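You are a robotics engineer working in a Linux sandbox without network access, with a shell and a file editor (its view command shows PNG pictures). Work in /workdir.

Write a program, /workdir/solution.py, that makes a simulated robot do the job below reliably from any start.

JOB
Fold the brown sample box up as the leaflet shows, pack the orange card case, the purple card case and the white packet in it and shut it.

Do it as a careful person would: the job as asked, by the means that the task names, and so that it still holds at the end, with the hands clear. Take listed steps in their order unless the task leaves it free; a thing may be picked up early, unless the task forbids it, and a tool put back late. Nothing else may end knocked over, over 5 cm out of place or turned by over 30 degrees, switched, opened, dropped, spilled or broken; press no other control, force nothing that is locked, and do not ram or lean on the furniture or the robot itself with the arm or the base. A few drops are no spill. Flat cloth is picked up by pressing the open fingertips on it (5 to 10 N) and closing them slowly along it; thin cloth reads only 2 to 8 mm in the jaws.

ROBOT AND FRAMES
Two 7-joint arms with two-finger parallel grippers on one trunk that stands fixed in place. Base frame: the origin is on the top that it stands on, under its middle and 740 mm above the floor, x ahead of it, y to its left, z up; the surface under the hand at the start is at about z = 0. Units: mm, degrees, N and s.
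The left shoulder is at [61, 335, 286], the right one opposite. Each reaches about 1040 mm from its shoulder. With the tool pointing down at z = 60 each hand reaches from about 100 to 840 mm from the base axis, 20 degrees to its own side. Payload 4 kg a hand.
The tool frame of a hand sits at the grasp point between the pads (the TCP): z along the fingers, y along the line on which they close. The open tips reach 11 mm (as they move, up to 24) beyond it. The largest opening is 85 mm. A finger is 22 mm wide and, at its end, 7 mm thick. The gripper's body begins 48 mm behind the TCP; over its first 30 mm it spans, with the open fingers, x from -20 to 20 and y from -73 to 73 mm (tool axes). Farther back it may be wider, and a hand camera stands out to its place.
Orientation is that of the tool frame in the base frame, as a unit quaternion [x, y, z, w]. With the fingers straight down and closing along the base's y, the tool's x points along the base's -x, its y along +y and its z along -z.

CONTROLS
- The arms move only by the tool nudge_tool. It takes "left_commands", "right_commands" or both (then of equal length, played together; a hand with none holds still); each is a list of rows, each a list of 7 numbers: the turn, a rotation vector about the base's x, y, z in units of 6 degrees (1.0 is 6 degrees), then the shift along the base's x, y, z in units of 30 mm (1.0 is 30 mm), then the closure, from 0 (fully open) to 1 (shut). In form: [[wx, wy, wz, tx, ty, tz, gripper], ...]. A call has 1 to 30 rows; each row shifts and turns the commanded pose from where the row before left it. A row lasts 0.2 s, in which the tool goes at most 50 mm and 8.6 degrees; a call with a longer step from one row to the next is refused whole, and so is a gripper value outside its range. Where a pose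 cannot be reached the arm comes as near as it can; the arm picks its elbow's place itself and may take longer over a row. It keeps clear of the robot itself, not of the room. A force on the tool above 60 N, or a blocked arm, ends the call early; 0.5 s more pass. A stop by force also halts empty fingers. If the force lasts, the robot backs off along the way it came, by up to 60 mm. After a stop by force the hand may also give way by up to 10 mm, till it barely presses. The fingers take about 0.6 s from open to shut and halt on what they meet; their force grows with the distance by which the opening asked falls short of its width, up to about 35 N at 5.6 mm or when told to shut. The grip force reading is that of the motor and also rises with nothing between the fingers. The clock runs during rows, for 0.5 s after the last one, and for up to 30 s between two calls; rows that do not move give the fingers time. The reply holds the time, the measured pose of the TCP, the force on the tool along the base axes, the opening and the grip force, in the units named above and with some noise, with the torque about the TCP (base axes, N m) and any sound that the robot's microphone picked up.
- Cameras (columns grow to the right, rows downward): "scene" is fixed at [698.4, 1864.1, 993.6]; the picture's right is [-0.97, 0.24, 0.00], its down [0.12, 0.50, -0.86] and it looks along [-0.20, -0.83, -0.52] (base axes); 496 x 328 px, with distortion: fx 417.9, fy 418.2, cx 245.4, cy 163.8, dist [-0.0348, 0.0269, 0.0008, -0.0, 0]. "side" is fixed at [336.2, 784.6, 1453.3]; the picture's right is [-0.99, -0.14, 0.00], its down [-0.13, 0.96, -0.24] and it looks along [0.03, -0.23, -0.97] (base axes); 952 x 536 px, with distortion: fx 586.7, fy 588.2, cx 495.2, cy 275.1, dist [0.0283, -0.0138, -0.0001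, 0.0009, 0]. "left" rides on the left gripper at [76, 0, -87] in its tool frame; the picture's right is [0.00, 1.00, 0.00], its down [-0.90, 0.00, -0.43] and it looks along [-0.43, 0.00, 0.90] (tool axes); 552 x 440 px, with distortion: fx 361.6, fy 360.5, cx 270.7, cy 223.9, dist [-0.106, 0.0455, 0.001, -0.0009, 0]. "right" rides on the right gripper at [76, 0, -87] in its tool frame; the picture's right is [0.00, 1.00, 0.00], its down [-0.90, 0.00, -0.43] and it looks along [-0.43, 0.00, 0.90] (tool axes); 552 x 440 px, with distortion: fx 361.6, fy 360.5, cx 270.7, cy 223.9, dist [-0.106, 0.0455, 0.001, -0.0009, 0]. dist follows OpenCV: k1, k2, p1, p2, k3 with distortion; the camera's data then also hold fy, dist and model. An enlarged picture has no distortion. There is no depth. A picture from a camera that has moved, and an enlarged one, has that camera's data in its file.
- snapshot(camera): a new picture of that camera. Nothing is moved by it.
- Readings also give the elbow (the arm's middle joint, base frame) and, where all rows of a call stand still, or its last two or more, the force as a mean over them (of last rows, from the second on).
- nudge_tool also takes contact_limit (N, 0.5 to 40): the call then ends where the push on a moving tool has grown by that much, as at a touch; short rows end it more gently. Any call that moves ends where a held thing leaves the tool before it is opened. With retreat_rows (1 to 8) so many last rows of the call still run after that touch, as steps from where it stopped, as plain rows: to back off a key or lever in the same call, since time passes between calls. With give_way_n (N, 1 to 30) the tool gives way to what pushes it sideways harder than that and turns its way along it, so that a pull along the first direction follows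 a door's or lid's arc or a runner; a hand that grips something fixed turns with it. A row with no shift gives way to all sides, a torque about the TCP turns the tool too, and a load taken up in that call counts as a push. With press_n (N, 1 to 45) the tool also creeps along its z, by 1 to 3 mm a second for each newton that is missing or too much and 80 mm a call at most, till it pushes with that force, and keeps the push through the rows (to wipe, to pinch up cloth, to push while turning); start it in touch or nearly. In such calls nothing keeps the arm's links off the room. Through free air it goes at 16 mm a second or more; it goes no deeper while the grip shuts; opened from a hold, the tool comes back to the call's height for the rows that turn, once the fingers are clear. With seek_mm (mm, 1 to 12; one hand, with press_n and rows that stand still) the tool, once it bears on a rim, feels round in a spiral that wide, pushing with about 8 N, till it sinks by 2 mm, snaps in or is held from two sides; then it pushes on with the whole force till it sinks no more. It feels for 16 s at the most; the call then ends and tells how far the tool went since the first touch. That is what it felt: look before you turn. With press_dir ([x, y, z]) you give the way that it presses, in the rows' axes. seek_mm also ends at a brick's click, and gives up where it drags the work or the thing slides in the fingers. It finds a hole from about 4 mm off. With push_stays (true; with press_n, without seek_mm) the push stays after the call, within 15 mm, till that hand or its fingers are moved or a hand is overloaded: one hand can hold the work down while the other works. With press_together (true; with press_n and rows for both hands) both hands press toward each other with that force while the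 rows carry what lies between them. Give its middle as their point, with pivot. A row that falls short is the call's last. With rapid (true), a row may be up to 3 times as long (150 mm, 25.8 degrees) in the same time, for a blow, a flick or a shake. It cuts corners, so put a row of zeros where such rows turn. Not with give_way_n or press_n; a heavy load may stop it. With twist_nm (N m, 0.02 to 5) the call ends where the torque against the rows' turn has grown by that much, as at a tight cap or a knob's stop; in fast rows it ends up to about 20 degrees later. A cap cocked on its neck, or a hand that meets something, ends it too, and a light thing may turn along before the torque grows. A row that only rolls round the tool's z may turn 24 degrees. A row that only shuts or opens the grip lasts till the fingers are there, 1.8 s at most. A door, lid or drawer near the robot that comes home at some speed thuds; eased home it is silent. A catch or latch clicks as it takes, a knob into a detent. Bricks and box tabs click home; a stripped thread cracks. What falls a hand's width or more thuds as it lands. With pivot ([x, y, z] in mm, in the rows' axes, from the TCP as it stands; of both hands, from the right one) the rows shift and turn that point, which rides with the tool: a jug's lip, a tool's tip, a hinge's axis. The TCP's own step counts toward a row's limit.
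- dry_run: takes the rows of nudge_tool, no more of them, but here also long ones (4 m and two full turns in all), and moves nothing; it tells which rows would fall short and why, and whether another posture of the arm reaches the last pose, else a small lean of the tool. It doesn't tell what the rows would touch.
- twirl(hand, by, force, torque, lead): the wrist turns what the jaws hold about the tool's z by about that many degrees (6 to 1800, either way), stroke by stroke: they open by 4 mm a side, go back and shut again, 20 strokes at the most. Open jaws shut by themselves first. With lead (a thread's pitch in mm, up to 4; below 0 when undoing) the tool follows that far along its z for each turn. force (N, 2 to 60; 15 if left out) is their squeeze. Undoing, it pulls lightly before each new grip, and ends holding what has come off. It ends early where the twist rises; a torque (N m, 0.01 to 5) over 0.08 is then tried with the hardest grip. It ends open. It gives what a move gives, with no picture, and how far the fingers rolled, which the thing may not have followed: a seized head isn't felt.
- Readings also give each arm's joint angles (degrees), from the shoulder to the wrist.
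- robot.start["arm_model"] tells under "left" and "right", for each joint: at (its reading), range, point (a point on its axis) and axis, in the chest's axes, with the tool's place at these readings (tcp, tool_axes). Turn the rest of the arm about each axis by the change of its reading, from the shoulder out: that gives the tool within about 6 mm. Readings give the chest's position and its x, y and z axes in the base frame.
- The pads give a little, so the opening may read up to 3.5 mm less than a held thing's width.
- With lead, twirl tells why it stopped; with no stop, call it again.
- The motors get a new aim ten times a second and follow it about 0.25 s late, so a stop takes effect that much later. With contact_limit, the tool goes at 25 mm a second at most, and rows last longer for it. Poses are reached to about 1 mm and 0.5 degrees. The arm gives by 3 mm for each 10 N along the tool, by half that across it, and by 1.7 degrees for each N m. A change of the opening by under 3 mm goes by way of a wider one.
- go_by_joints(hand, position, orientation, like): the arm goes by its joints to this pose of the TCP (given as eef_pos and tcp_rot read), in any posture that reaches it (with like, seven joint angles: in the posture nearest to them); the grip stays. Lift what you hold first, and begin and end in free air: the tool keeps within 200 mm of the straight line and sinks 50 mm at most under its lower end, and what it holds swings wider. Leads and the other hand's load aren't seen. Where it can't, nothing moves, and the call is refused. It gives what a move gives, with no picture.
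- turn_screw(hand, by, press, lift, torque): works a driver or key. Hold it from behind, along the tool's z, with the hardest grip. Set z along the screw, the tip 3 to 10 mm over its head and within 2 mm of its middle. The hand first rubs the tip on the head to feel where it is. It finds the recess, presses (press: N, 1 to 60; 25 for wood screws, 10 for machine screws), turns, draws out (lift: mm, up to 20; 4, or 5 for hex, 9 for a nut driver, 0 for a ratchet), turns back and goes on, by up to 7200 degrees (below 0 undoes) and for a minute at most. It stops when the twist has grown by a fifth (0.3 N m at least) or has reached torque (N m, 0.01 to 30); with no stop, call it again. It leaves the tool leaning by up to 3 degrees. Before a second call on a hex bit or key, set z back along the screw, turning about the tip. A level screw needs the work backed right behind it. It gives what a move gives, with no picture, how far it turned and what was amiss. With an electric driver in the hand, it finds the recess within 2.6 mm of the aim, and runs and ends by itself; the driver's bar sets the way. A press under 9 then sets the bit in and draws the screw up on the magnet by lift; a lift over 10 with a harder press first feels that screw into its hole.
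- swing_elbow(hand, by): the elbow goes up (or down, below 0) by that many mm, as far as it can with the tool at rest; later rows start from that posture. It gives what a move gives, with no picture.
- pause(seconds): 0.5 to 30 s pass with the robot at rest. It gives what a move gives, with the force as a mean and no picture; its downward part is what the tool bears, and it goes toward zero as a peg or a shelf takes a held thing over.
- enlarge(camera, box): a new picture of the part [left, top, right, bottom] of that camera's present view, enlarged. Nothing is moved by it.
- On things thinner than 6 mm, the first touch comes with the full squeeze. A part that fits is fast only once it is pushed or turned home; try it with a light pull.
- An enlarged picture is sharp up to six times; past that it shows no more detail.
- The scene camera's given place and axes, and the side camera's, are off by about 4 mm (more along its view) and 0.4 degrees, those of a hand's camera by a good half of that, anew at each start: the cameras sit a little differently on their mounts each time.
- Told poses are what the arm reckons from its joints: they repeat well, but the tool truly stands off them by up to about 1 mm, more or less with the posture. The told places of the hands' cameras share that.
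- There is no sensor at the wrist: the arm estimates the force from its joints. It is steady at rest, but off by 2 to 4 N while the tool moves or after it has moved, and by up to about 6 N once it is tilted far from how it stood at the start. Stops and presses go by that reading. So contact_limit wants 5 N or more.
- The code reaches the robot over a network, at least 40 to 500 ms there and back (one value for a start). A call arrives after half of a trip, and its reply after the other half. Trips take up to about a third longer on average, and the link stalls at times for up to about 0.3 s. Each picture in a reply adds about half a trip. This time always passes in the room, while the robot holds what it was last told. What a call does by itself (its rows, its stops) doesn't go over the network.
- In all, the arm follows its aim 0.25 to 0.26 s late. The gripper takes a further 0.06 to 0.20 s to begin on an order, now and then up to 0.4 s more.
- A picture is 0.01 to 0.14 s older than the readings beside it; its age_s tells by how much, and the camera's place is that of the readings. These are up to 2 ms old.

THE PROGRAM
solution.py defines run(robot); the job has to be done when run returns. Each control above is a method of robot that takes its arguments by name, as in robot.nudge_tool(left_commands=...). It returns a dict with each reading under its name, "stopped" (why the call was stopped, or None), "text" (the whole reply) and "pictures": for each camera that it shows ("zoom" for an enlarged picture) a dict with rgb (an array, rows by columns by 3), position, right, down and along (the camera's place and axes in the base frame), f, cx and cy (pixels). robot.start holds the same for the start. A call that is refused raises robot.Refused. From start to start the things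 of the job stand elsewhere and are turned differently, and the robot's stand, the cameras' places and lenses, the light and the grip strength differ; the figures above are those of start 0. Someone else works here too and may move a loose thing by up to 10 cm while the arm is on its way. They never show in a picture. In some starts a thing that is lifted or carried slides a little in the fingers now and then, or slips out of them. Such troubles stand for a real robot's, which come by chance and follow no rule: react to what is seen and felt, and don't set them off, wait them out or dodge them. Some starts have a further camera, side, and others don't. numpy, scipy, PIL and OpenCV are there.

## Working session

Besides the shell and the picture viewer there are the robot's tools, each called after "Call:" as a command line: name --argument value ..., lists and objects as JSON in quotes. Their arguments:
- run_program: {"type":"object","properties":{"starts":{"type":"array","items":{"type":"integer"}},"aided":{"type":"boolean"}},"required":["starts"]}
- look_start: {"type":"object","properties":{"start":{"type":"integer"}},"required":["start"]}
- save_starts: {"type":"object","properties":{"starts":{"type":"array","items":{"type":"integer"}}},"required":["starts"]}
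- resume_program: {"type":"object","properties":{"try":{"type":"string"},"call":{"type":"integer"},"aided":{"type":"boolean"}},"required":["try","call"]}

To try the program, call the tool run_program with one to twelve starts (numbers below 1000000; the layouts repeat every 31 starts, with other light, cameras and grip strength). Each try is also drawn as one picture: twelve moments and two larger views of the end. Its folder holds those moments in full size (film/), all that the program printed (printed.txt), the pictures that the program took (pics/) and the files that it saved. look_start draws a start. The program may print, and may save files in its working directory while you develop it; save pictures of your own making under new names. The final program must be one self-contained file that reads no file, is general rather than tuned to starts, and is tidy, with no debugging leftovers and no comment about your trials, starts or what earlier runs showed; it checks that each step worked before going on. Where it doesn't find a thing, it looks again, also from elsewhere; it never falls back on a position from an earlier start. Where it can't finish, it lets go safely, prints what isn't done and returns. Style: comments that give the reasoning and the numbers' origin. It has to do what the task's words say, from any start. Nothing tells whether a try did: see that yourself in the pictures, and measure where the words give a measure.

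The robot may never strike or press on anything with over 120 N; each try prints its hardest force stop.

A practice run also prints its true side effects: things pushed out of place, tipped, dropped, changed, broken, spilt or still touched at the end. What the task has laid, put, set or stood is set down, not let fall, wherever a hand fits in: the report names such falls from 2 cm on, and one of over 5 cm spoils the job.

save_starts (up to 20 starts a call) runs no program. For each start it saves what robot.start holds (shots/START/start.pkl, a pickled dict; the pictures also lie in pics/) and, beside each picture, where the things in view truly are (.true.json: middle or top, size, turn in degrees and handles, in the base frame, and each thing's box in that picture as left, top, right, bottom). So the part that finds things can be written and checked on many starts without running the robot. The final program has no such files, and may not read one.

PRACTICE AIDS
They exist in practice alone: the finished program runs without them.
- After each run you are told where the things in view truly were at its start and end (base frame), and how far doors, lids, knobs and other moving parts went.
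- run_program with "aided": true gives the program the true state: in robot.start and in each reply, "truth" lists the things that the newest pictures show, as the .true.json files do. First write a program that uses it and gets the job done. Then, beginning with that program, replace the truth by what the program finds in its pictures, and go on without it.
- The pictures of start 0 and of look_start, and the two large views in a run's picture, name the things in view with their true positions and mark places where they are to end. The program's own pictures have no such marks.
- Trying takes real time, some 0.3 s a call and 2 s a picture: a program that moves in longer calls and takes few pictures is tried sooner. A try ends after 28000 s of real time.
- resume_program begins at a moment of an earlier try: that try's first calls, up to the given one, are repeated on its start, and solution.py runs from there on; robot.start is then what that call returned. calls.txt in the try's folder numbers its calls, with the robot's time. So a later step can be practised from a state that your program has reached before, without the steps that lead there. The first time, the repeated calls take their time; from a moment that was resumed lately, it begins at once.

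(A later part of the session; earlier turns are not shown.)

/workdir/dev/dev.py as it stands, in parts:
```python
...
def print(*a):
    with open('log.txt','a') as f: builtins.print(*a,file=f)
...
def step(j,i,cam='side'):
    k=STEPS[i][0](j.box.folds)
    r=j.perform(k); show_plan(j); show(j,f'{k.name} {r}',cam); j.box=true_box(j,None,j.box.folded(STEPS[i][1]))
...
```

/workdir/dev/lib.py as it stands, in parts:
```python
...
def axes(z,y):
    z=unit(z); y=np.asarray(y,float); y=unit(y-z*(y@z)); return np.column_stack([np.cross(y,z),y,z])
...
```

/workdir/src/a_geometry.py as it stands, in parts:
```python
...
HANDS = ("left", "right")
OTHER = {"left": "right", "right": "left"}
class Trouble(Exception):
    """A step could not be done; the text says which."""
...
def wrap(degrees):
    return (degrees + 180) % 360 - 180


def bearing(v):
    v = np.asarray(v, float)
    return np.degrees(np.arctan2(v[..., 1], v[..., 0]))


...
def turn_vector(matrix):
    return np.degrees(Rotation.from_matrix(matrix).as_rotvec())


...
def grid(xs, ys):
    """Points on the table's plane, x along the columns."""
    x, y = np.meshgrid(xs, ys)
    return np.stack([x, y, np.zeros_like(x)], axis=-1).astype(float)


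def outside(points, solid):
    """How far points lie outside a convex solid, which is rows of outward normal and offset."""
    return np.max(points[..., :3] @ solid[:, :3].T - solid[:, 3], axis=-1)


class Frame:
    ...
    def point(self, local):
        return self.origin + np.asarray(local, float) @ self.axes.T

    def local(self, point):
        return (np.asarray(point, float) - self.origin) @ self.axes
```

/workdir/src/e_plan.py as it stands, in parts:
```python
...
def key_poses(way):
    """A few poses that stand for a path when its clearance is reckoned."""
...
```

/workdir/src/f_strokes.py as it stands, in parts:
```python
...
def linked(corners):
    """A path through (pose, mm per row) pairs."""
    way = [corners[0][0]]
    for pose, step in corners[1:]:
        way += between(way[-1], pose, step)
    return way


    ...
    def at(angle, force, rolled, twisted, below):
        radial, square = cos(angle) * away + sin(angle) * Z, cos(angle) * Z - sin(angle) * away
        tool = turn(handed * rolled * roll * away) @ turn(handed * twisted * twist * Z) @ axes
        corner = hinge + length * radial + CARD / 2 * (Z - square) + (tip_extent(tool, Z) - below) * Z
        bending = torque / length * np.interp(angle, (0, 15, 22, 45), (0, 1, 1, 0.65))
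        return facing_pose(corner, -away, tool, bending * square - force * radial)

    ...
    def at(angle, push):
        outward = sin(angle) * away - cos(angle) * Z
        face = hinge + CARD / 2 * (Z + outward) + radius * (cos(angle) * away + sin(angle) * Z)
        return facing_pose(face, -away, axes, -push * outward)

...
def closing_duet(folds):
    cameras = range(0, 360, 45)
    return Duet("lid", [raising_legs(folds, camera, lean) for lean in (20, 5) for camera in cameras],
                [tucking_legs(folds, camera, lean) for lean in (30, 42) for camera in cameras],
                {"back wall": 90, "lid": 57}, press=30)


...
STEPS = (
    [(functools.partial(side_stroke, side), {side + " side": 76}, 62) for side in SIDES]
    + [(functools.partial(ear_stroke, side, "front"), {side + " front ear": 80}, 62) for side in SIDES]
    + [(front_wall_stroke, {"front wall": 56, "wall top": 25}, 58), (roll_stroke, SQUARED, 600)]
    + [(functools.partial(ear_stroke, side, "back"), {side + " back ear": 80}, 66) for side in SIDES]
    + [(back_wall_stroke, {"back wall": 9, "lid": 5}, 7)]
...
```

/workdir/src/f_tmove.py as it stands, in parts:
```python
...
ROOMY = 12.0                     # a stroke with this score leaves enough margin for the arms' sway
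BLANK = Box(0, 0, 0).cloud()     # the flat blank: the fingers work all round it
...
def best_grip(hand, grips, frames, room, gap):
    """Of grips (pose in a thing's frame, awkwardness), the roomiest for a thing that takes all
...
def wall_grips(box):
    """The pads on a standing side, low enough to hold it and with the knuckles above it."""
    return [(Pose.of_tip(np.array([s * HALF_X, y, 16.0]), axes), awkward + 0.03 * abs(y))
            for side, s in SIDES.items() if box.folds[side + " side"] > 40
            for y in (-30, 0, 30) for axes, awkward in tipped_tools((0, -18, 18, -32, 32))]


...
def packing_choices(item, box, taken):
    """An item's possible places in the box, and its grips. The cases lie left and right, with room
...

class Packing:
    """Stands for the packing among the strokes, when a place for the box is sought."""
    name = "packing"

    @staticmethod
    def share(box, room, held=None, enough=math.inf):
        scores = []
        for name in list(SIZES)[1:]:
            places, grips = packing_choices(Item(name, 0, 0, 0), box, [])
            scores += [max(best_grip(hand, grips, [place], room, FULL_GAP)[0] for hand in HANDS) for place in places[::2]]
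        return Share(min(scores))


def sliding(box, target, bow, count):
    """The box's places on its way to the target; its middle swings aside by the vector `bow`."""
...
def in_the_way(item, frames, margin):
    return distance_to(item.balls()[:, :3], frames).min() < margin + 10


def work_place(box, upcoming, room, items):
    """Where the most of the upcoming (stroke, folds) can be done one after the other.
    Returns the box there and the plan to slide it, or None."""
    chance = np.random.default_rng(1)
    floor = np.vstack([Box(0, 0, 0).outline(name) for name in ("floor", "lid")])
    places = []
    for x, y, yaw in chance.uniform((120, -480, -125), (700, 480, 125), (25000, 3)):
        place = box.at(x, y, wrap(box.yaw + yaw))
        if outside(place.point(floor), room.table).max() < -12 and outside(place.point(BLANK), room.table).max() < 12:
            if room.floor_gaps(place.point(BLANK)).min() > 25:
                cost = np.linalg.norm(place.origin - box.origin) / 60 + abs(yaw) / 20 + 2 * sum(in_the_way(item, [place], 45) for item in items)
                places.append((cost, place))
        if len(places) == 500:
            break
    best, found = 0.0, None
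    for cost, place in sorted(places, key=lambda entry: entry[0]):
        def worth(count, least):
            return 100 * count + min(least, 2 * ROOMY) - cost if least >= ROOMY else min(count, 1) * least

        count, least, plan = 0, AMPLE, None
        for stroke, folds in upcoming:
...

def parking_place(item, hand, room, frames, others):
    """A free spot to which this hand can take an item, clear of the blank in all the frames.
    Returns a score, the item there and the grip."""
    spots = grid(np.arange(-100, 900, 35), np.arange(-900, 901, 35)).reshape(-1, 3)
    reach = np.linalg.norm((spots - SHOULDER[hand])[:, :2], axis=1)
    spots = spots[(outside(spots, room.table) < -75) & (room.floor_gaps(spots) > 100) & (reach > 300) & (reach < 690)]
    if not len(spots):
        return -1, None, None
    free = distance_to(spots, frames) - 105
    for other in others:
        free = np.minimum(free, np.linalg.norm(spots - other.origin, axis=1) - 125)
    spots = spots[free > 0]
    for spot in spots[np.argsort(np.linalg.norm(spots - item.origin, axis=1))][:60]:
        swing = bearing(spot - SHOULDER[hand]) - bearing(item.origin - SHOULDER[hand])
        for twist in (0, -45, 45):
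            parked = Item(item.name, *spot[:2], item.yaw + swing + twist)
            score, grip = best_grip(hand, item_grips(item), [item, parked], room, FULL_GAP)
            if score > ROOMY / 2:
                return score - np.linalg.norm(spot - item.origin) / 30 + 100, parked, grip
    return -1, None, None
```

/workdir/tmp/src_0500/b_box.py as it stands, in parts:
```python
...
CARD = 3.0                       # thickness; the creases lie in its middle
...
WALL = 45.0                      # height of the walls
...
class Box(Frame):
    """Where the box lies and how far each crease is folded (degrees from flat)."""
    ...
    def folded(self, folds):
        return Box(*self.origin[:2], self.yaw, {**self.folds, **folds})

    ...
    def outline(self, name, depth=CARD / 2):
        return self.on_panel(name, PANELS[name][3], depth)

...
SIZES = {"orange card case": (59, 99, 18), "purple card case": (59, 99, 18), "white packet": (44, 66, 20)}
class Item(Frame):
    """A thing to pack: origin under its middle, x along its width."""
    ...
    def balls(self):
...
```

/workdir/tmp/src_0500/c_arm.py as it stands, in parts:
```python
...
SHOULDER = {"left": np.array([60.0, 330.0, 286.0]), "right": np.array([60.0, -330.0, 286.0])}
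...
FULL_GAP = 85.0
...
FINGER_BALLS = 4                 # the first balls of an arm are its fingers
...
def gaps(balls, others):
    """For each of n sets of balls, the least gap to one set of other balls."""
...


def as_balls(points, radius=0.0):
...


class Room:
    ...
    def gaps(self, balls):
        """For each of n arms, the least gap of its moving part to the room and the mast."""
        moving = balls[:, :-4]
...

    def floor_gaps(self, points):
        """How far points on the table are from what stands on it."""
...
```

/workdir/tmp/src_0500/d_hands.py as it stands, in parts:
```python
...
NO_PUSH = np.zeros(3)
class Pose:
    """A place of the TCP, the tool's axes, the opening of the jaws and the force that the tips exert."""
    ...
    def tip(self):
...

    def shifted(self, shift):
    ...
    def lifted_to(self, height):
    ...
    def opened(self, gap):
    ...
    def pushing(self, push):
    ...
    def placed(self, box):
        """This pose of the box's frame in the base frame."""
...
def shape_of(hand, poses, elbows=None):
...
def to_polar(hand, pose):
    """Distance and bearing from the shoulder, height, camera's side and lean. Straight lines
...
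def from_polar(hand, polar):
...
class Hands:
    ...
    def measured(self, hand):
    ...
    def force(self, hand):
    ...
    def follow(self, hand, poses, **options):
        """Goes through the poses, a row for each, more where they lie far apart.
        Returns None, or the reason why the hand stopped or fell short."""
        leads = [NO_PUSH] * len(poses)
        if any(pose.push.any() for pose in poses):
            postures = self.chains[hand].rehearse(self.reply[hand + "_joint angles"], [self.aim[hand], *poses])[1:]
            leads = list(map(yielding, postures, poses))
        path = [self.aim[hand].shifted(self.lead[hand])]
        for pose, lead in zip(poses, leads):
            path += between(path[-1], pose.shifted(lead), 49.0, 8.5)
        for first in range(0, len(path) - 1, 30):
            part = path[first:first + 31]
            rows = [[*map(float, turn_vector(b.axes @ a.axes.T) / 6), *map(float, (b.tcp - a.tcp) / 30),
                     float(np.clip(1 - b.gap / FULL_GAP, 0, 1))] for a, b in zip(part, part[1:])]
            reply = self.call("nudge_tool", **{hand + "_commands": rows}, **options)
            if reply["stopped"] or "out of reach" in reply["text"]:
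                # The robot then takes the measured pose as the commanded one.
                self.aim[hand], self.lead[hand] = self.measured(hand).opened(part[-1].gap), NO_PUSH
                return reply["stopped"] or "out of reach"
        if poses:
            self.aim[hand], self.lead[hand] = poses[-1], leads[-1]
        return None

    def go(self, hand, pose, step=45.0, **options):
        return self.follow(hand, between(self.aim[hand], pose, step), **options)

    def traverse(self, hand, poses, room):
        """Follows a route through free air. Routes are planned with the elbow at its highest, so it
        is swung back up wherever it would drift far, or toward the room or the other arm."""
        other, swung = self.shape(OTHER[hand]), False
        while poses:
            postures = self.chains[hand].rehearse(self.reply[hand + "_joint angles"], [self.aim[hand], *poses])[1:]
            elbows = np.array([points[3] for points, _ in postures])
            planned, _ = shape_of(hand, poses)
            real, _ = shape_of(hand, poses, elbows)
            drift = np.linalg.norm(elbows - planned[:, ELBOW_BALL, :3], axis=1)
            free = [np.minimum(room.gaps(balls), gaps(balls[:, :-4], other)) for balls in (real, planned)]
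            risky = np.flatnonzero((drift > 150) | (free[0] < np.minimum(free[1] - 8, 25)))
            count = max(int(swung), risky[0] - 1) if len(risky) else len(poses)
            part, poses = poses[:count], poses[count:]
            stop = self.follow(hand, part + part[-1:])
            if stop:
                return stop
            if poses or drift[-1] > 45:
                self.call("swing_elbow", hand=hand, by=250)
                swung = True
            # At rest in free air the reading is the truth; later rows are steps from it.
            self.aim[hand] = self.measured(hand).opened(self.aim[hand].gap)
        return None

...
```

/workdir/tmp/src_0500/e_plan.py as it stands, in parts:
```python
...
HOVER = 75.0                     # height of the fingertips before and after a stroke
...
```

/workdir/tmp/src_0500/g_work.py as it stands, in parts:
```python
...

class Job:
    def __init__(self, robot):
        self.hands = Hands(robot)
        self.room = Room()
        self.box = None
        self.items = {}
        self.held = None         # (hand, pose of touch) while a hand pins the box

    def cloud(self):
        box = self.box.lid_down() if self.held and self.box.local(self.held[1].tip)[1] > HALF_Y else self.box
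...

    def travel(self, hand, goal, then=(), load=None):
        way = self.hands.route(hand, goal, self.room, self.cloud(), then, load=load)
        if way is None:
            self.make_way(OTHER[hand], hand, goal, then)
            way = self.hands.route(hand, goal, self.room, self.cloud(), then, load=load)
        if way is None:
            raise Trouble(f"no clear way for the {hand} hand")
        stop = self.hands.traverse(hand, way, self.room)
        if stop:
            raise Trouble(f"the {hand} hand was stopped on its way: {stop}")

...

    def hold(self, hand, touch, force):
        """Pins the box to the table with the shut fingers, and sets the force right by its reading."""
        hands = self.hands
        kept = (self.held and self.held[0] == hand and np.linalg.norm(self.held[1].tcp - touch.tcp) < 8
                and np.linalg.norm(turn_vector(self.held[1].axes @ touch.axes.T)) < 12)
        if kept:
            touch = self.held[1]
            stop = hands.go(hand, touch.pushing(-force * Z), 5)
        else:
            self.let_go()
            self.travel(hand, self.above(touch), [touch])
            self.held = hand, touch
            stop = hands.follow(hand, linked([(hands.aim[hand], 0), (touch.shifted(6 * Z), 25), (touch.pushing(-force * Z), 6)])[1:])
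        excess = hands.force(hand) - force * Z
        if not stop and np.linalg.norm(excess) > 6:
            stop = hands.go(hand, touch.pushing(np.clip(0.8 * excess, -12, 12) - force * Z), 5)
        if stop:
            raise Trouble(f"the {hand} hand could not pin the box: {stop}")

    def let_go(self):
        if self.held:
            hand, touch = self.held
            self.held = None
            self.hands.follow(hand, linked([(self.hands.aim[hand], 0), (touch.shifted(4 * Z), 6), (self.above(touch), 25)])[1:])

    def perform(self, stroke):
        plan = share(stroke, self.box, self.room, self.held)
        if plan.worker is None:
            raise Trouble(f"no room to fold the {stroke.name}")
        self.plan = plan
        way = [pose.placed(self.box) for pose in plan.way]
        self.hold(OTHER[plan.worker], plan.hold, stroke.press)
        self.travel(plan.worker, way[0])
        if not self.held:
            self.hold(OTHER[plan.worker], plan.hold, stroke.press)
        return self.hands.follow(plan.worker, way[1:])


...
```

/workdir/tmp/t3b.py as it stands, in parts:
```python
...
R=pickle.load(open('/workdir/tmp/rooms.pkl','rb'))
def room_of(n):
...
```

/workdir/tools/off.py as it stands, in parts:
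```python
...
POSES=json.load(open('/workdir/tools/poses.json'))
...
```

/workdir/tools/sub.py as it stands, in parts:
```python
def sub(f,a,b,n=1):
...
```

```bash
cd /workdir; python3 - <<'E'
import sys; sys.path.insert(0,'tools')
from sub import sub
s=open('src/g_work.py').read()
a=s.index("    def perform(self, stroke):")
head=s[:a]
head=head.replace('''class Job:
    def __init__''','''TRIES = 4                        # at any one step


def moved(before, after, lever=150.0):
    """How far a thing has moved, at a point that far from its middle."""
    return np.linalg.norm(after.origin - before.origin) + lever * math.radians(abs(wrap(after.yaw - before.yaw)))


class Job:
    def __init__''')
head=head.replace('''    def travel(self, hand, goal, then=(), load=None):
''','''    def limber(self):
        """Shuts the jaws and rolls each wrist toward the middle of its range, on the spot."""
        for hand in HANDS:
            now = to_polar(hand, self.hands.aim[hand])
            rolled = np.array([*now[:3], np.clip(now[3], -60, 60), *now[4:]])
            self.hands.follow(hand, [Pose(*pose) for pose in zip(*from_polar(hand, np.linspace(now, rolled, 16)))])

    def travel(self, hand, goal, then=(), load=None):
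        """Takes a hand to the goal, after the other one has made way if need be."""
''')
head=head.replace('''        if stop:
            raise Trouble(f"the {hand} hand was stopped on its way: {stop}")''','''        if stop and "left the tool" not in stop:
            raise Trouble(f"the {hand} hand was stopped on its way: {stop}")''')
a=head.index("    def hold(self, hand, touch, force):"); b=head.index("    def let_go(self):")
head=head[:a]+'''    def holds(self, hand, touch):
        """Whether this hand pins the box about there already."""
        return bool(self.held and self.held[0] == hand and np.linalg.norm(self.held[1].tcp - touch.tcp) < 8
                    and np.linalg.norm(turn_vector(self.held[1].axes @ touch.axes.T)) < 12)

    def pin(self, hand, touch, force):
        """Presses the box to the table with the shut fingers, and sets the force right by its reading."""
        hands = self.hands
        if self.holds(hand, touch):
            touch = self.held[1]
            stop = hands.go(hand, touch.pushing(-force * Z), 5)
        else:
            self.held = hand, touch
            stop = hands.follow(hand, linked([(hands.aim[hand], 0), (self.above(touch), 25), (touch.shifted(6 * Z), 25),
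                                              (touch.pushing(-force * Z), 6)])[1:])
        excess = hands.force(hand) - force * Z
        if not stop and np.linalg.norm(excess) > 6:
            stop = hands.go(hand, touch.pushing(np.clip(0.8 * excess, -12, 12) - force * Z), 5)
        if stop:
            self.let_go()

'''+head[b:]
tail='''    def prepare(self, upcoming):
        """Gets both hands ready for the first of the upcoming strokes: one pins the box, the other
        waits at the start of its path. The box is looked at just before it is pinned, since it may
        have been moved meanwhile, and again once it is fast."""
        stroke = upcoming[0][0]
        for _ in range(2 * TRIES):
            self.settle(upcoming)
            planned, plan = self.box, stroke.share(self.box, self.room, self.held)
            if plan.worker is None:
                raise Trouble(f"no room to fold the {stroke.name}")
            holder, touch = OTHER[plan.worker], plan.hold.placed(planned)
            keys = [pose.placed(planned) for pose in key_poses(plan.legs[0])]
            hands = shape_of(plan.worker, keys + [touch])[0][:, :FINGER_BALLS + 7]
            blocking = [item for item in self.loose() if gaps(hands, item.balls()).min() < 12 or in_the_way(item, [planned], 6)]
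            if blocking:
                self.clear_away(blocking[0].name, [planned])
                continue
            if not self.holds(holder, touch):
                self.let_go()
                self.travel(holder, self.above(touch), [touch])
            self.travel(plan.worker, keys[0])
            if not self.held:
                if np.linalg.norm(self.hands.aim[holder].tcp - self.above(touch).tcp) > 5:
                    self.travel(holder, self.above(touch), [touch])
                self.look()
                if moved(planned, self.box) > 15:
                    continue
                touch = plan.hold.placed(self.box)
            self.pin(holder, touch, stroke.press)
            self.look()
            if self.held and moved(planned, self.box) < 25:
                return plan
        raise Trouble(f"the box would not stay put for the {stroke.name}")

    def perform(self, upcoming):
        """Does the first of the upcoming strokes; returns why it was cut short, or None."""
        plan = self.prepare(upcoming)
        box = self.box
        for hand, leg in zip(itertools.cycle((plan.worker, OTHER[plan.worker])), plan.legs):
            if hand != plan.worker:
                self.held = None
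            stop = self.hands.follow(hand, [pose.placed(box) for pose in leg])
            if stop:
                self.back_off(hand)
                return stop
        return None

    def back_off(self, hand):
        """After a stop: the hand goes up along its fingers, and the hold, which a stop ends, is given up."""
        pose = self.hands.aim[hand]
        free = pose.shifted(-15 * pose.axes[:, 2]).opened(pose.gap)
        self.hands.follow(hand, linked([(pose, 0), (free, 5), (free.shifted(25 * Z).lifted_to(HOVER + 25), 15)])[1:])
        if self.held:
            self.hands.resume(self.held[0])
            self.let_go()

    def fold_up(self):
        """The leaflet's steps up to the open box. The side with more room goes first: it is the
        handle by which the box can be slid to a better place."""
        steps = sorted(STEPS[:2], key=lambda step: -step[0](self.box.folds).share(self.box, self.room).score) + STEPS[2:]
        for first, (_, expected, least) in enumerate(steps):
            for _ in range(TRIES):
                upcoming = plan_ahead(self.box.folds, steps[first:])
                self.perform(upcoming)
                self.look(expected)
                if sum(self.box.folds[name] for name in expected) >= least:
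                    break
            else:
                raise Trouble(f"the {upcoming[0][0].name} would not fold")

    def loose(self):
        """The items that are not in the box."""
        return [item for item in self.items.values() if not packed(item, self.box)]

    def carry(self, name, hand, grip, target):
        """One try at taking an item to `target`, which is fixed to the box if it lies in it."""
        self.let_go()
        hands, item, box = self.hands, self.items[name], self.box
        boxed = target.origin[2] > 0
        opening = min(FULL_GAP, grip.gap + 24)
        self.travel(hand, grip.placed(item).opened(opening).lifted_to(HOVER), [grip.placed(item), grip.placed(target)])
        self.look()
        if moved(item, self.items[name], 50) > 20:
            return
        item = self.items[name]
        take = grip.placed(item)
        wide, shut = take.opened(opening), take.opened(0)
        stop = hands.follow(hand, linked([(hands.aim[hand], 0), (wide.lifted_to(35), 25), (wide, 9), (wide, 9)])[1:])
        stop = stop or hands.follow(hand, [shut] * 4)
        if not stop and abs(hands.measured(hand).gap - grip.gap) < 6:
            del self.items[name]
            # It is carried low, so that it would not fall far; walls are crossed with 12 mm to spare.
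            hands.go(hand, shut.shifted((WALL + 15 if packed(item, box) or item.origin[2] > 0 else 20) * Z), 10)
            above = grip.placed(target).opened(0).shifted((WALL + 12 if boxed else 20) * Z)
            if self.gripping(hand, grip):
                self.travel(hand, above, [grip.placed(target)], as_balls((item.balls()[:, :3] - take.tcp) @ take.axes, 10))
            if self.gripping(hand, grip):
                self.look()
                if boxed:
                    target = Item(name, *self.box.point(box.local(target.origin))[:2], target.yaw + self.box.yaw - box.yaw, CARD)
                give = grip.placed(target).opened(0)
                hands.follow(hand, linked([(hands.aim[hand], 0), (give.lifted_to(hands.aim[hand].tip[2]), 20),
                                           (give.shifted(8 * Z), 12), (give, 3)])[1:])
            below = hands.measured(hand)
            self.items[name] = Item(name, *below.tcp[:2], bearing((below.axes @ grip.axes.T)[:, 0]), target.origin[2])
        free = hands.aim[hand].opened(min(FULL_GAP, grip.gap + (9 if boxed else 16)))
        hands.follow(hand, [free] * 3)
        hands.go(hand, free.lifted_to(HOVER + 20), 20)
        self.look()

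    def gripping(self, hand, grip):
        return abs(self.hands.measured(hand).gap - grip.gap) < 8

    def clear_away(self, name, frames, takers=HANDS, givers=()):
        """Sets an item down clear of the blank in all these frames, and in reach of the `givers`."""
        for _ in range(2 * TRIES):
            others = [other for other in self.items.values() if other.name != name]
            (_, parked, grip), hand = max(((parking_place(self.items[name], hand, self.room, frames, others, givers), hand) for hand in takers),
                                          key=lambda plan: plan[0][0])
            if parked is None:
                raise Trouble(f"no free spot for the {name}")
            self.carry(name, hand, grip, parked)
            if np.linalg.norm(self.items[name].origin - parked.origin) < 25:
                return
        raise Trouble(f"the {name} could not be set aside")

    def pack(self):
        self.let_go()
        for _ in range(4 * TRIES):
            if not self.loose():
                return
            self.settle(plan_ahead(self.box.folds, []), 2)
            item = min(self.loose(), key=lambda item: list(SIZES).index(item.name))
            places, grips = packing_choices(item, self.box, [other for other in self.items.values() if other is not item])
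            plans = [(*best_grip(hand, grips, [item, place], self.room, FULL_GAP), hand, place) for hand in HANDS for place in places]
            score, grip, hand, place = max(plans, key=lambda plan: plan[0])
            if score > 3:
                self.carry(item.name, hand, grip, place)
            else:
                # No hand reaches both the item and the box: it is passed on by way of the table.
                self.clear_away(item.name, [self.box], givers=HANDS)
        raise Trouble(f"the {self.loose()[0].name} could not be packed")

    def shut(self):
        for _ in range(TRIES):
            self.perform(plan_ahead(self.box.folds, [])[1:])
            self.look(SHUT)
            if all(abs(self.box.folds[name] - angle) < 12 for name, angle in SHUT.items()):
                return
        raise Trouble("the lid would not stay shut")

    def settle(self, upcoming, count=1):
        """Slides the box by a side to a better place, if the next `count` strokes lack room here."""
        for _ in range(TRIES):
            scores = [stroke.share(self.box.folded(folds), self.room, enough=ROOMY).score for stroke, folds in upcoming[:count]]
            if not wall_grips(self.box) or min(scores) >= ROOMY and well_placed(self.box, self.room, -10):
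                return
            found = work_place(self.box, upcoming, self.room, self.loose())
            if found is None or moved(self.box, found[0]) < 10:
                return
            self.slide(found[0], *found[1])

    def slide(self, target, hand, grip, bow):
        planned = self.box
        count = math.ceil(max(np.linalg.norm(target.origin - planned.origin) / 14, abs(wrap(target.yaw - planned.yaw)) / 3))
        places = sliding(planned, target, bow, count)
        for item in self.loose():
            if in_the_way(item, places[::3], 10) or in_the_way(item, [target], 45):
                self.clear_away(item.name, places[::3] + [target])
        self.let_go()

        def wide(box):
            """The jaws open round the side, which may lean outward."""
            return grip.placed(box).opened(56).shifted(8 * np.sign(grip.tcp[0]) * box.axes[:, 0])

        self.travel(hand, wide(planned).lifted_to(HOVER), [grip.placed(place) for place in places[::4] + [target]])
        self.look()
        if moved(planned, self.box) > 20 or any(in_the_way(item, places[::3], 0) for item in self.loose()):
            return
        start, inside = self.box, [item for item in self.items.values() if packed(item, self.box)]
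        way = [grip.placed(place) for place in sliding(start, target, bow, count)]
        hands = self.hands
        stop = hands.follow(hand, linked([(hands.aim[hand], 0), (wide(start), 20), (way[0], 1.5)])[1:] + [way[0]] * 2)
        stop = stop or hands.follow(hand, way + way[-1:])
        turned = hands.aim[hand].axes @ grip.axes.T
        self.box = start.at(*(hands.aim[hand].tcp - turned @ grip.tcp)[:2], bearing(turned[:, 0]))
        for item in inside:
            self.items[item.name] = Item(item.name, *self.box.point(start.local(item.origin))[:2], item.yaw + self.box.yaw - start.yaw, CARD)
        hands.go(hand, wide(self.box), 2)
        hands.go(hand, wide(self.box).lifted_to(HOVER), 20)
        self.look()

    def withdraw(self):
        """Lets go of everything and lifts the hands clear."""
        self.let_go()
        for hand in HANDS:
            self.hands.go(hand, self.hands.aim[hand].lifted_to(HOVER + 75), 25)
'''
open('src/g_work.py','w').write(head+tail)
sub('src/d_hands.py','''                # The robot then takes the measured pose as the commanded one.
                self.aim[hand], self.lead[hand] = self.measured(hand).opened(part[-1].gap), NO_PUSH
''','''                self.aim[hand] = part[-1]
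                self.resume(hand)
''')
sub('src/d_hands.py','''    def go(self, hand, pose''','''    def resume(self, hand):
        """After a stop the robot takes the measured pose as the commanded one."""
        self.aim[hand], self.lead[hand] = self.measured(hand).opened(self.aim[hand].gap), NO_PUSH

    def go(self, hand, pose''')
s=open('src/f_tmove.py').read()
s=s.replace('''def work_place(box, upcoming, room, items):''','''def well_placed(box, room, margin=0.0):
    """Whether the floor and the lid lie on the table and the blank is clear of all that stands there."""
    flat = Box(*box.origin[:2], box.yaw)
    return (outside(np.vstack([flat.outline("floor"), flat.outline("lid")]), room.table).max() < -12 - margin
            and outside(box.point(BLANK), room.table).max() < 12 - margin and room.floor_gaps(box.point(BLANK)).min() > 25 + margin)


def plan_ahead(folds, steps):
    """The strokes of these steps, the packing and the shutting, each with the folds that it will find."""
    upcoming = []
    for stroke, expected, _ in steps:
        upcoming.append((stroke(folds), folds))
        folds = {**folds, **expected}
    return upcoming + [(Packing, folds), (closing_duet(folds), folds)]


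def work_place(box, upcoming, room, items):''')
s=s.replace('''    floor = np.vstack([Box(0, 0, 0).outline(name) for name in ("floor", "lid")])
''','')
a=s.index('        if outside(place.point(floor)'); b=s.index('        if len(places) == 500:')
s=s[:a]+'''        if outside(place.point(BLANK[::9]), room.table).max() < 12 and well_placed(place, room):
            cost = np.linalg.norm(place.origin - box.origin) / 60 + abs(yaw) / 20 + 2 * sum(in_the_way(item, [place], 45) for item in items)
            places.append((cost, place))
'''+s[b:]
s=s.replace('def parking_place(item, hand, room, frames, others):\n    """A free spot to which this hand can take an item, clear of the blank in all the frames.','def parking_place(item, hand, room, frames, others, givers=()):\n    """A free spot to which this hand can take an item, clear of the blank in all the frames and in reach of the `givers`.')
s=s.replace('''    reach = np.linalg.norm((spots - SHOULDER[hand])[:, :2], axis=1)
    spots = spots[(outside(spots, room.table) < -75) & (room.floor_gaps(spots) > 100) & (reach > 300) & (reach < 690)]''','''    reach = np.array([np.linalg.norm((spots - SHOULDER[one])[:, :2], axis=1) for one in (hand, *givers)])
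    spots = spots[(outside(spots, room.table) < -75) & (room.floor_gaps(spots) > 100) & (reach.min(0) > 300) & (reach.max(0) < 690)]''')
s=s.replace('''class Packing:''','''def packed(item, box):
    """Whether an item lies on the floor of the folded box, clear of where the wings and the flap come down."""
    corners = box.local(item.point(grid((-0.5, 0.5), (-0.5, 0.5)).reshape(-1, 3) * item.size))
    return box.folds["inner wall"] > 60 and bool(np.all((corners[:, :2] > (-113, -55)) & (corners[:, :2] < (113, 65))))


class Packing:''')
open('src/f_tmove.py','w').write(s)
open('src/f_strokes.py','a').write('SHUT = {"back wall": 88, "lid": 92, "lid flap": 87}\n')
E
cat > tmp/t5.py <<'E'
from t3b import *
for n in map(int,sys.argv[1:]):
    t0=time.time()
    room=room_of(n); B=Box(*POSES[str(n)]); items=[Item(k,*c,y) for k,(c,y) in R[n][4].items()]
    sc=[STEPS[i][0](B.folds).share(B,room).score for i in(0,1)]; first=int(np.argmax(sc))
    steps=[STEPS[first],STEPS[1-first]]+STEPS[2:]; out=f'{n} {np.round(sc)}'
    U0=plan_ahead(B.folds,steps)
    for k in range(len(U0)):
        U=U0[k:]; B=B.folded(U[0][1]); cnt=2 if U[0][0] is Packing else 1
        s=min(st.share(B.folded(f),room).score for st,f in U[:cnt])
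        if k and (s<ROOMY or not well_placed(B,room,-10)):
            t=time.time(); f=work_place(B,U,room,items)
            if f is None: out+=' NO PLACE'; break
            out+=f" |move {f[0].origin[:2].round()} {f[0].yaw:.0f} {f[1][0][0]} ({time.time()-t:.0f}s)"
            P=sliding(B,f[0],f[1][2],8)
            for it in list(items):
                if in_the_way(it,P,10) or in_the_way(it,[f[0]],45):
                    p=max((parking_place(it,h,room,P,[o for o in items if o is not it]) for h in HANDS),key=lambda p:p[0])
                    out+=' park' if p[1] else ' NOPARK'
                    if p[1]: items[items.index(it)]=p[1]
            B=f[0]; s=U[0][0].share(B,room).score
        out+=' %d'%s
        if U[0][0] is Packing:
            for it in items:
                places,grips=packing_choices(it,B,[])
                out+=' [%d]'%max(best_grip(h,grips,[it,p],room,85)[0] for h in HANDS for p in places)
    print(out,'(%ds)'%(time.time()-t0),flush=True)
E
cd tmp; (OMP_NUM_THREADS=1 timeout 550 python3 t5.py 0 7 3 12 13 16 1 2 > a.txt 2>&1 &  OMP_NUM_THREADS=1 timeout 550 python3 t5.py 26 14 6 4 5 8 15 19 > b.txt 2>&1; wait); cat a.txt b.txt
```

```text
0 [0. 9.] 8 |move [479. 476.] 166 r (18s) park park park 19 31 28 24 20 31 |move [368. 414.] -147 l (25s) 29 29 32 33 29 |move [336. 278.] -66 r (7s) 30 [0] [30] [26] 25 (51s)
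7 [6. 0.] 5 |move [271.  24.] 22 l (36s) NOPARK park park 24 26 34 30 24 22 19 25 13 |move [ 400. -314.] 31 r (14s) NOPARK 29 29 24 [-3] [7] [4] 24 (52s)
3 [29. 32.] 31 |move [ 354. -134.] -141 l (52s) park park 34 34 34 18 19 34 17 27 31 |move [ 303. -199.] -102 l (3s) 28 31 22 [3] [30] [28] 22 (56s)
12 [0. 0.] 0 |move [ 411. -185.] -135 r (48s) park park NOPARK 4 34 31 30 31 34 |move [ 368. -362.] -18 r (73s) park 30 32 34 34 30 14 [27] [28] [30] 14 (122s)
13 [29.  8.] 28 |move [ 481. -256.] 35 r (46s) park park park 33 16 34 33 24 23 34 30 16 32 28 20 [35] [30] [30] 20 (48s)
16 [9. 0.] 9 NO PLACE (54s)
1 [0. 0.] 0 |move [370. 337.] -17 l (24s) park park park 30 28 31 30 |move [299. 273.] -13 r (8s) 26 |move [427. 398.] -37 l (16s) park park park 12 29 14 |move [370. 361.] -52 l (10s) 18 19 15 19 [-4] [30] [30] 19 (59s)
2 [6. 0.] 6 |move [574. 455.] 135 l (14s) park park park 18 19 31 17 29 29 14 28 23 |move [396. 457.] -136 l (10s) 29 28 |move [359. 333.] -54 l (15s) 30 [-1] [30] [2] 19 (39s)
26 [31. 29.] 31 |move [ 448. -111.] 178 r (91s) park park park 34 34 34 31 31 34 32 30 34 21 17 31 [35] [30] [35] 31 (93s)
14 [25.  6.] 25 |move [ 473. -450.] 31 l (18s) 25 31 32 28 |move [ 517. -444.] 132 r (7s) 16 20 |move [ 391. -336.] 137 r (30s) 23 28 |move [ 377. -337.] -134 r (22s) 17 18 26 |move [ 376. -339.] -124 l (21s) 30 [22] [20] [30] 19 (99s)
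6 [5. 0.] 5 |move [576. 428.] 109 l (19s) park park park 21 31 32 15 13 29 32 |move [355. 476.] -174 l (16s) 30 34 24 30 |move [371. 348.] -55 l (27s) 30 [30] [17] [30] 19 (64s)
4 [30.  1.] 29 |move [ 377. -213.] 172 l (44s) park park park 13 34 31 31 31 24 26 31 23 |move [ 350. -234.] -106 l (7s) park park 32 32 31 [30] [30] [19] 31 (52s)
5 [32. 11.] 31 |move [ 414. -223.] -180 r (44s) park park 18 34 34 31 24 34 19 30 29 |move [ 446. -249.] 66 r (7s) 28 28 28 [34] [30] [-15] 28 (52s)
8 [29.  8.] 29 |move [ 449. -235.] 145 r (63s) park park park 33 34 34 33 20 33 31 33 15 24 |move [ 456. -247.] 65 l (3s) 28 28 [30] [35] [30] 28 (68s)
15 [ 0. 21.] 21 |move [553. 420.] -176 l (18s) park park park 27 31 22 28 30 32 12 27 30 31 28 |move [424. 311.] 126 l (8s) 30 [30] [30] [30] 32 (27s)
19 [16. 24.] 23 16 |move [555. 475.] 137 l (15s) park park park 31 31 19 24 29 |move [315. 441.] -146 l (13s) park 22 29 34 32 20 |move [361. 346.] 146 l (9s) park 30 [30] [3] [30] 31 (38s)
```

```bash
cd /workdir && ls && wc -l src/* dev/dev.py tools/*.py && cat src/a_geometry.py src/b_box.py
```

```text
__pycache__
b.sh
dev
l.sh
pics
runs
shots
solution.py
src
start0
tmp
tools
   93 src/a_geometry.py
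  126 src/b_box.py
  138 src/c_arm.py
  199 src/d_hands.py
  136 src/e_plan.py
  282 src/f_strokes.py
  174 src/f_tmove.py
  292 src/g_work.py
   73 src/h_view.py
   87 src/i_room.py
  119 dev/dev.py
   17 tools/cam.py
   29 tools/geom.py
   14 tools/mont.py
   23 tools/off.py
    3 tools/sub.py
   13 tools/survey.py
 1818 total
import functools
import itertools
import math

import cv2
import numpy as np
from scipy.spatial.transform import Rotation

X, Y, Z = np.eye(3)
HANDS = ("left", "right")
OTHER = {"left": "right", "right": "left"}


class Trouble(Exception):
    """A step could not be done; the text says which."""


# ---------------------------------------------------------------- geometry

def unit(v):
    v = np.asarray(v, float)
    return v / np.maximum(np.linalg.norm(v, axis=-1, keepdims=True), 1e-9)


def dot(a, b):
    return np.sum(a * b, axis=-1)


def cos(degrees):
    return np.cos(np.radians(degrees))


def sin(degrees):
    return np.sin(np.radians(degrees))


def wrap(degrees):
    return (degrees + 180) % 360 - 180


def bearing(v):
    v = np.asarray(v, float)
    return np.degrees(np.arctan2(v[..., 1], v[..., 0]))


def level(degrees):
    """The level unit vector with this bearing."""
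    degrees = np.asarray(degrees, float)
    return np.stack([cos(degrees), sin(degrees), np.zeros_like(degrees)], axis=-1)


def turn(vector):
    """The rotation matrix of a rotation vector in degrees."""
    return Rotation.from_rotvec(np.radians(vector)).as_matrix()


def turn_vector(matrix):
    return np.degrees(Rotation.from_matrix(matrix).as_rotvec())


def downward(camera, lean=(0.0, 0.0, 0.0)):
    """Tool axes with the fingers down, the camera on the side with that bearing and
    the wrist leaning over by the level vector `lean` (degrees)."""
    x = level(camera)
    z = np.broadcast_to(-Z, x.shape)
    return turn(np.cross(Z, lean)) @ np.stack([x, np.cross(z, x), z], axis=-1)



def grid(xs, ys):
    """Points on the table's plane, x along the columns."""
    x, y = np.meshgrid(xs, ys)
    return np.stack([x, y, np.zeros_like(x)], axis=-1).astype(float)


def outside(points, solid):
    """How far points lie outside a convex solid, which is rows of outward normal and offset."""
    return np.max(points[..., :3] @ solid[:, :3].T - solid[:, 3], axis=-1)


class Frame:
    """The place and turn of a thing that lies level."""

    def __init__(self, x, y, yaw, z=0.0):
        self.origin = np.array([x, y, z], float)
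        self.yaw = yaw
        self.axes = turn(yaw * Z)

    def point(self, local):
        return self.origin + np.asarray(local, float) @ self.axes.T

    def local(self, point):
        return (np.asarray(point, float) - self.origin) @ self.axes

# ---------------------------------------------------------------- the box

# The box's own frame: origin on the table under the middle of the floor, x along its
# width, y toward the lid. All sizes are measured on pictures of the flat blank.
CARD = 3.0                       # thickness; the creases lie in its middle
HALF_X, HALF_Y = 121.5, 71.5     # floor, to its creases
WALL = 45.0                      # height of the walls
EAR_Y = 68.0                     # where the ears hinge on the sides
TOP, INNER = 7.0, 42.0           # wall top and inner wall, without the tabs
LID_X, LID = 117.0, 133.0        # half width and depth of the lid
FLAP = 37.0                      # lid flap and lid wings
FRONT_CREASE = -HALF_Y - WALL
LID_CREASE = HALF_Y + WALL
FLAP_CREASE = LID_CREASE + LID
SIDES = {"left": -1, "right": 1}
SLOTS = [[(s * 49, -66.8), (s * 85.6, -66.8), (s * 85.6, -62.3), (s * 49, -62.3)] for s in (-1, 1)]


def both_halves(half):
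    return half + [(-x, y) for x, y in reversed(half)]


def make_panels():
    """name: (panel it hangs on, point of the crease, direction away from the crease, outline)"""
    panels = {
        "floor": (None, (0, HALF_Y), -Y, both_halves([(122.5, -71.5), (122.5, 71.5)])),
        "front wall": ("floor", (0, -HALF_Y), -Y, both_halves([(122.5, -71.5), (122.5, -117)])),
        "wall top": ("front wall", (0, FRONT_CREASE), -Y, both_halves([(118.7, -116.5), (118.3, -123.5)])),
        "inner wall": ("wall top", (0, FRONT_CREASE - TOP), -Y, both_halves(
            [(118.3, -123.5), (116, -166), (84.6, -166), (82.7, -169), (52, -169), (49.6, -166)])),
        "back wall": ("floor", (0, HALF_Y), Y, both_halves([(122, 71.5), (122, 117.5)])),
        "lid": ("back wall", (0, LID_CREASE), Y, both_halves([(117.6, 116.5), (117.6, 250.5)])),
        "lid flap": ("lid", (0, FLAP_CREASE), Y, both_halves([(112, 249.5), (100.5, 286.7)])),
    }
    for side, s in SIDES.items():
        def mirrored(outline):
            return [(s * x, y) for x, y in outline]
        panels[side + " side"] = ("floor", (s * HALF_X, 0), s * X, mirrored(
            [(121.5, -68.8), (166.5, -68.8), (166.5, 68.8), (121.5, 68.8)]))
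        panels[side + " front ear"] = (side + " side", (0, -EAR_Y), -Y, mirrored(
            [(124.8, -68), (164.7, -68), (164.7, -107), (155, -126.3), (124.8, -126.3)]))
        panels[side + " back ear"] = (side + " side", (0, EAR_Y), Y, mirrored(
            [(124.8, 68), (164.7, 68), (164.7, 101.2), (154.8, 121), (124.8, 121)]))
        panels[side + " lid wing"] = ("lid", (s * LID_X, 0), s * X, mirrored(
            [(117, 123.6), (124.8, 125.1), (132.1, 130), (139.7, 138.4), (147.1, 150.3),
             (154.2, 164.3), (154.2, 229), (117, 243.5)]))
    return panels


PANELS = make_panels()


class Box(Frame):
    """Where the box lies and how far each crease is folded (degrees from flat)."""

    def __init__(self, x, y, yaw, folds=None):
        super().__init__(x, y, yaw)
        self.folds = {**dict.fromkeys(PANELS, 0.0), **(folds or {})}

    def at(self, x, y, yaw):
        return Box(x, y, yaw, self.folds)

    def folded(self, folds):
        return Box(*self.origin[:2], self.yaw, {**self.folds, **folds})

    def lid_down(self):
        """The box with its lid pinned to the table: the back wall's crease then tips the tray up."""
        bend = self.folds["back wall"] + self.folds["lid"]
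        return self.folded({"floor": bend, "back wall": bend, "lid": 0.0})

    def placing(self, name):
        """Rotation and shift that take a panel from the flat blank to its place."""
        parent, crease, away, _ = PANELS[name]
        axes, origin = self.placing(parent) if parent else (self.axes, self.origin)
        fold = turn(self.folds[name] * np.cross(away, Z))
        hinge = np.array([*crease, CARD / 2])
        return axes @ fold, origin + axes @ (hinge - fold @ hinge)

    def on_panel(self, name, flat, depth=CARD / 2):
        """Where points of the flat blank now are; depth 0 is the box's outer face."""
        axes, origin = self.placing(name)
        flat = np.asarray(flat, float)
        return origin + np.concatenate([flat, np.full((*flat.shape[:-1], 1), depth)], axis=-1) @ axes.T

    def outline(self, name, depth=CARD / 2):
        return self.on_panel(name, PANELS[name][3], depth)

    def cloud(self):
        """Points all over the card, to keep the hands off it."""
        return self.point(folded_points(tuple(self.folds.items())))


@functools.lru_cache(maxsize=500)
def folded_points(folds):
    box = Box(0, 0, 0, dict(folds))
    return np.vstack([box.on_panel(name, cover(panel[3])) for name, panel in PANELS.items()])


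def cover(outline, spacing=24.0):
    """Points on the rim and the face of an outline, at most `spacing` apart."""
    corners = np.array(outline, float)
    rim = [a + (b - a) * t for a, b in zip(corners, np.roll(corners, -1, axis=0))
           for t in np.linspace(0, 1, math.ceil(np.linalg.norm(b - a) / spacing), endpoint=False)]
    low, high = corners.min(0), corners.max(0)
    xs, ys = (np.linspace(a, b, math.ceil((b - a) / spacing) + 1)[1:-1] for a, b in zip(low, high))
    face = [(x, y) for x in xs for y in ys if cv2.pointPolygonTest(corners.astype(np.float32), (x, y), False) > 0]
    return np.array(rim + face)


# Width, length and height of what is packed.
SIZES = {"orange card case": (59, 99, 18), "purple card case": (59, 99, 18), "white packet": (44, 66, 20)}


class Item(Frame):
    """A thing to pack: origin under its middle, x along its width."""

    def __init__(self, name, x, y, yaw, z=0.0):
        super().__init__(x, y, yaw, z)
        self.name, self.size = name, np.array(SIZES[name], float)

    def balls(self):
        half = (self.size - self.size[2]) / 2
        spots = grid(np.linspace(-half[0], half[0], 3), np.linspace(-half[1], half[1], 5)).reshape(-1, 3)
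        return as_balls(self.point(spots + self.size[2] / 2 * Z), 0.7 * self.size[2])
```

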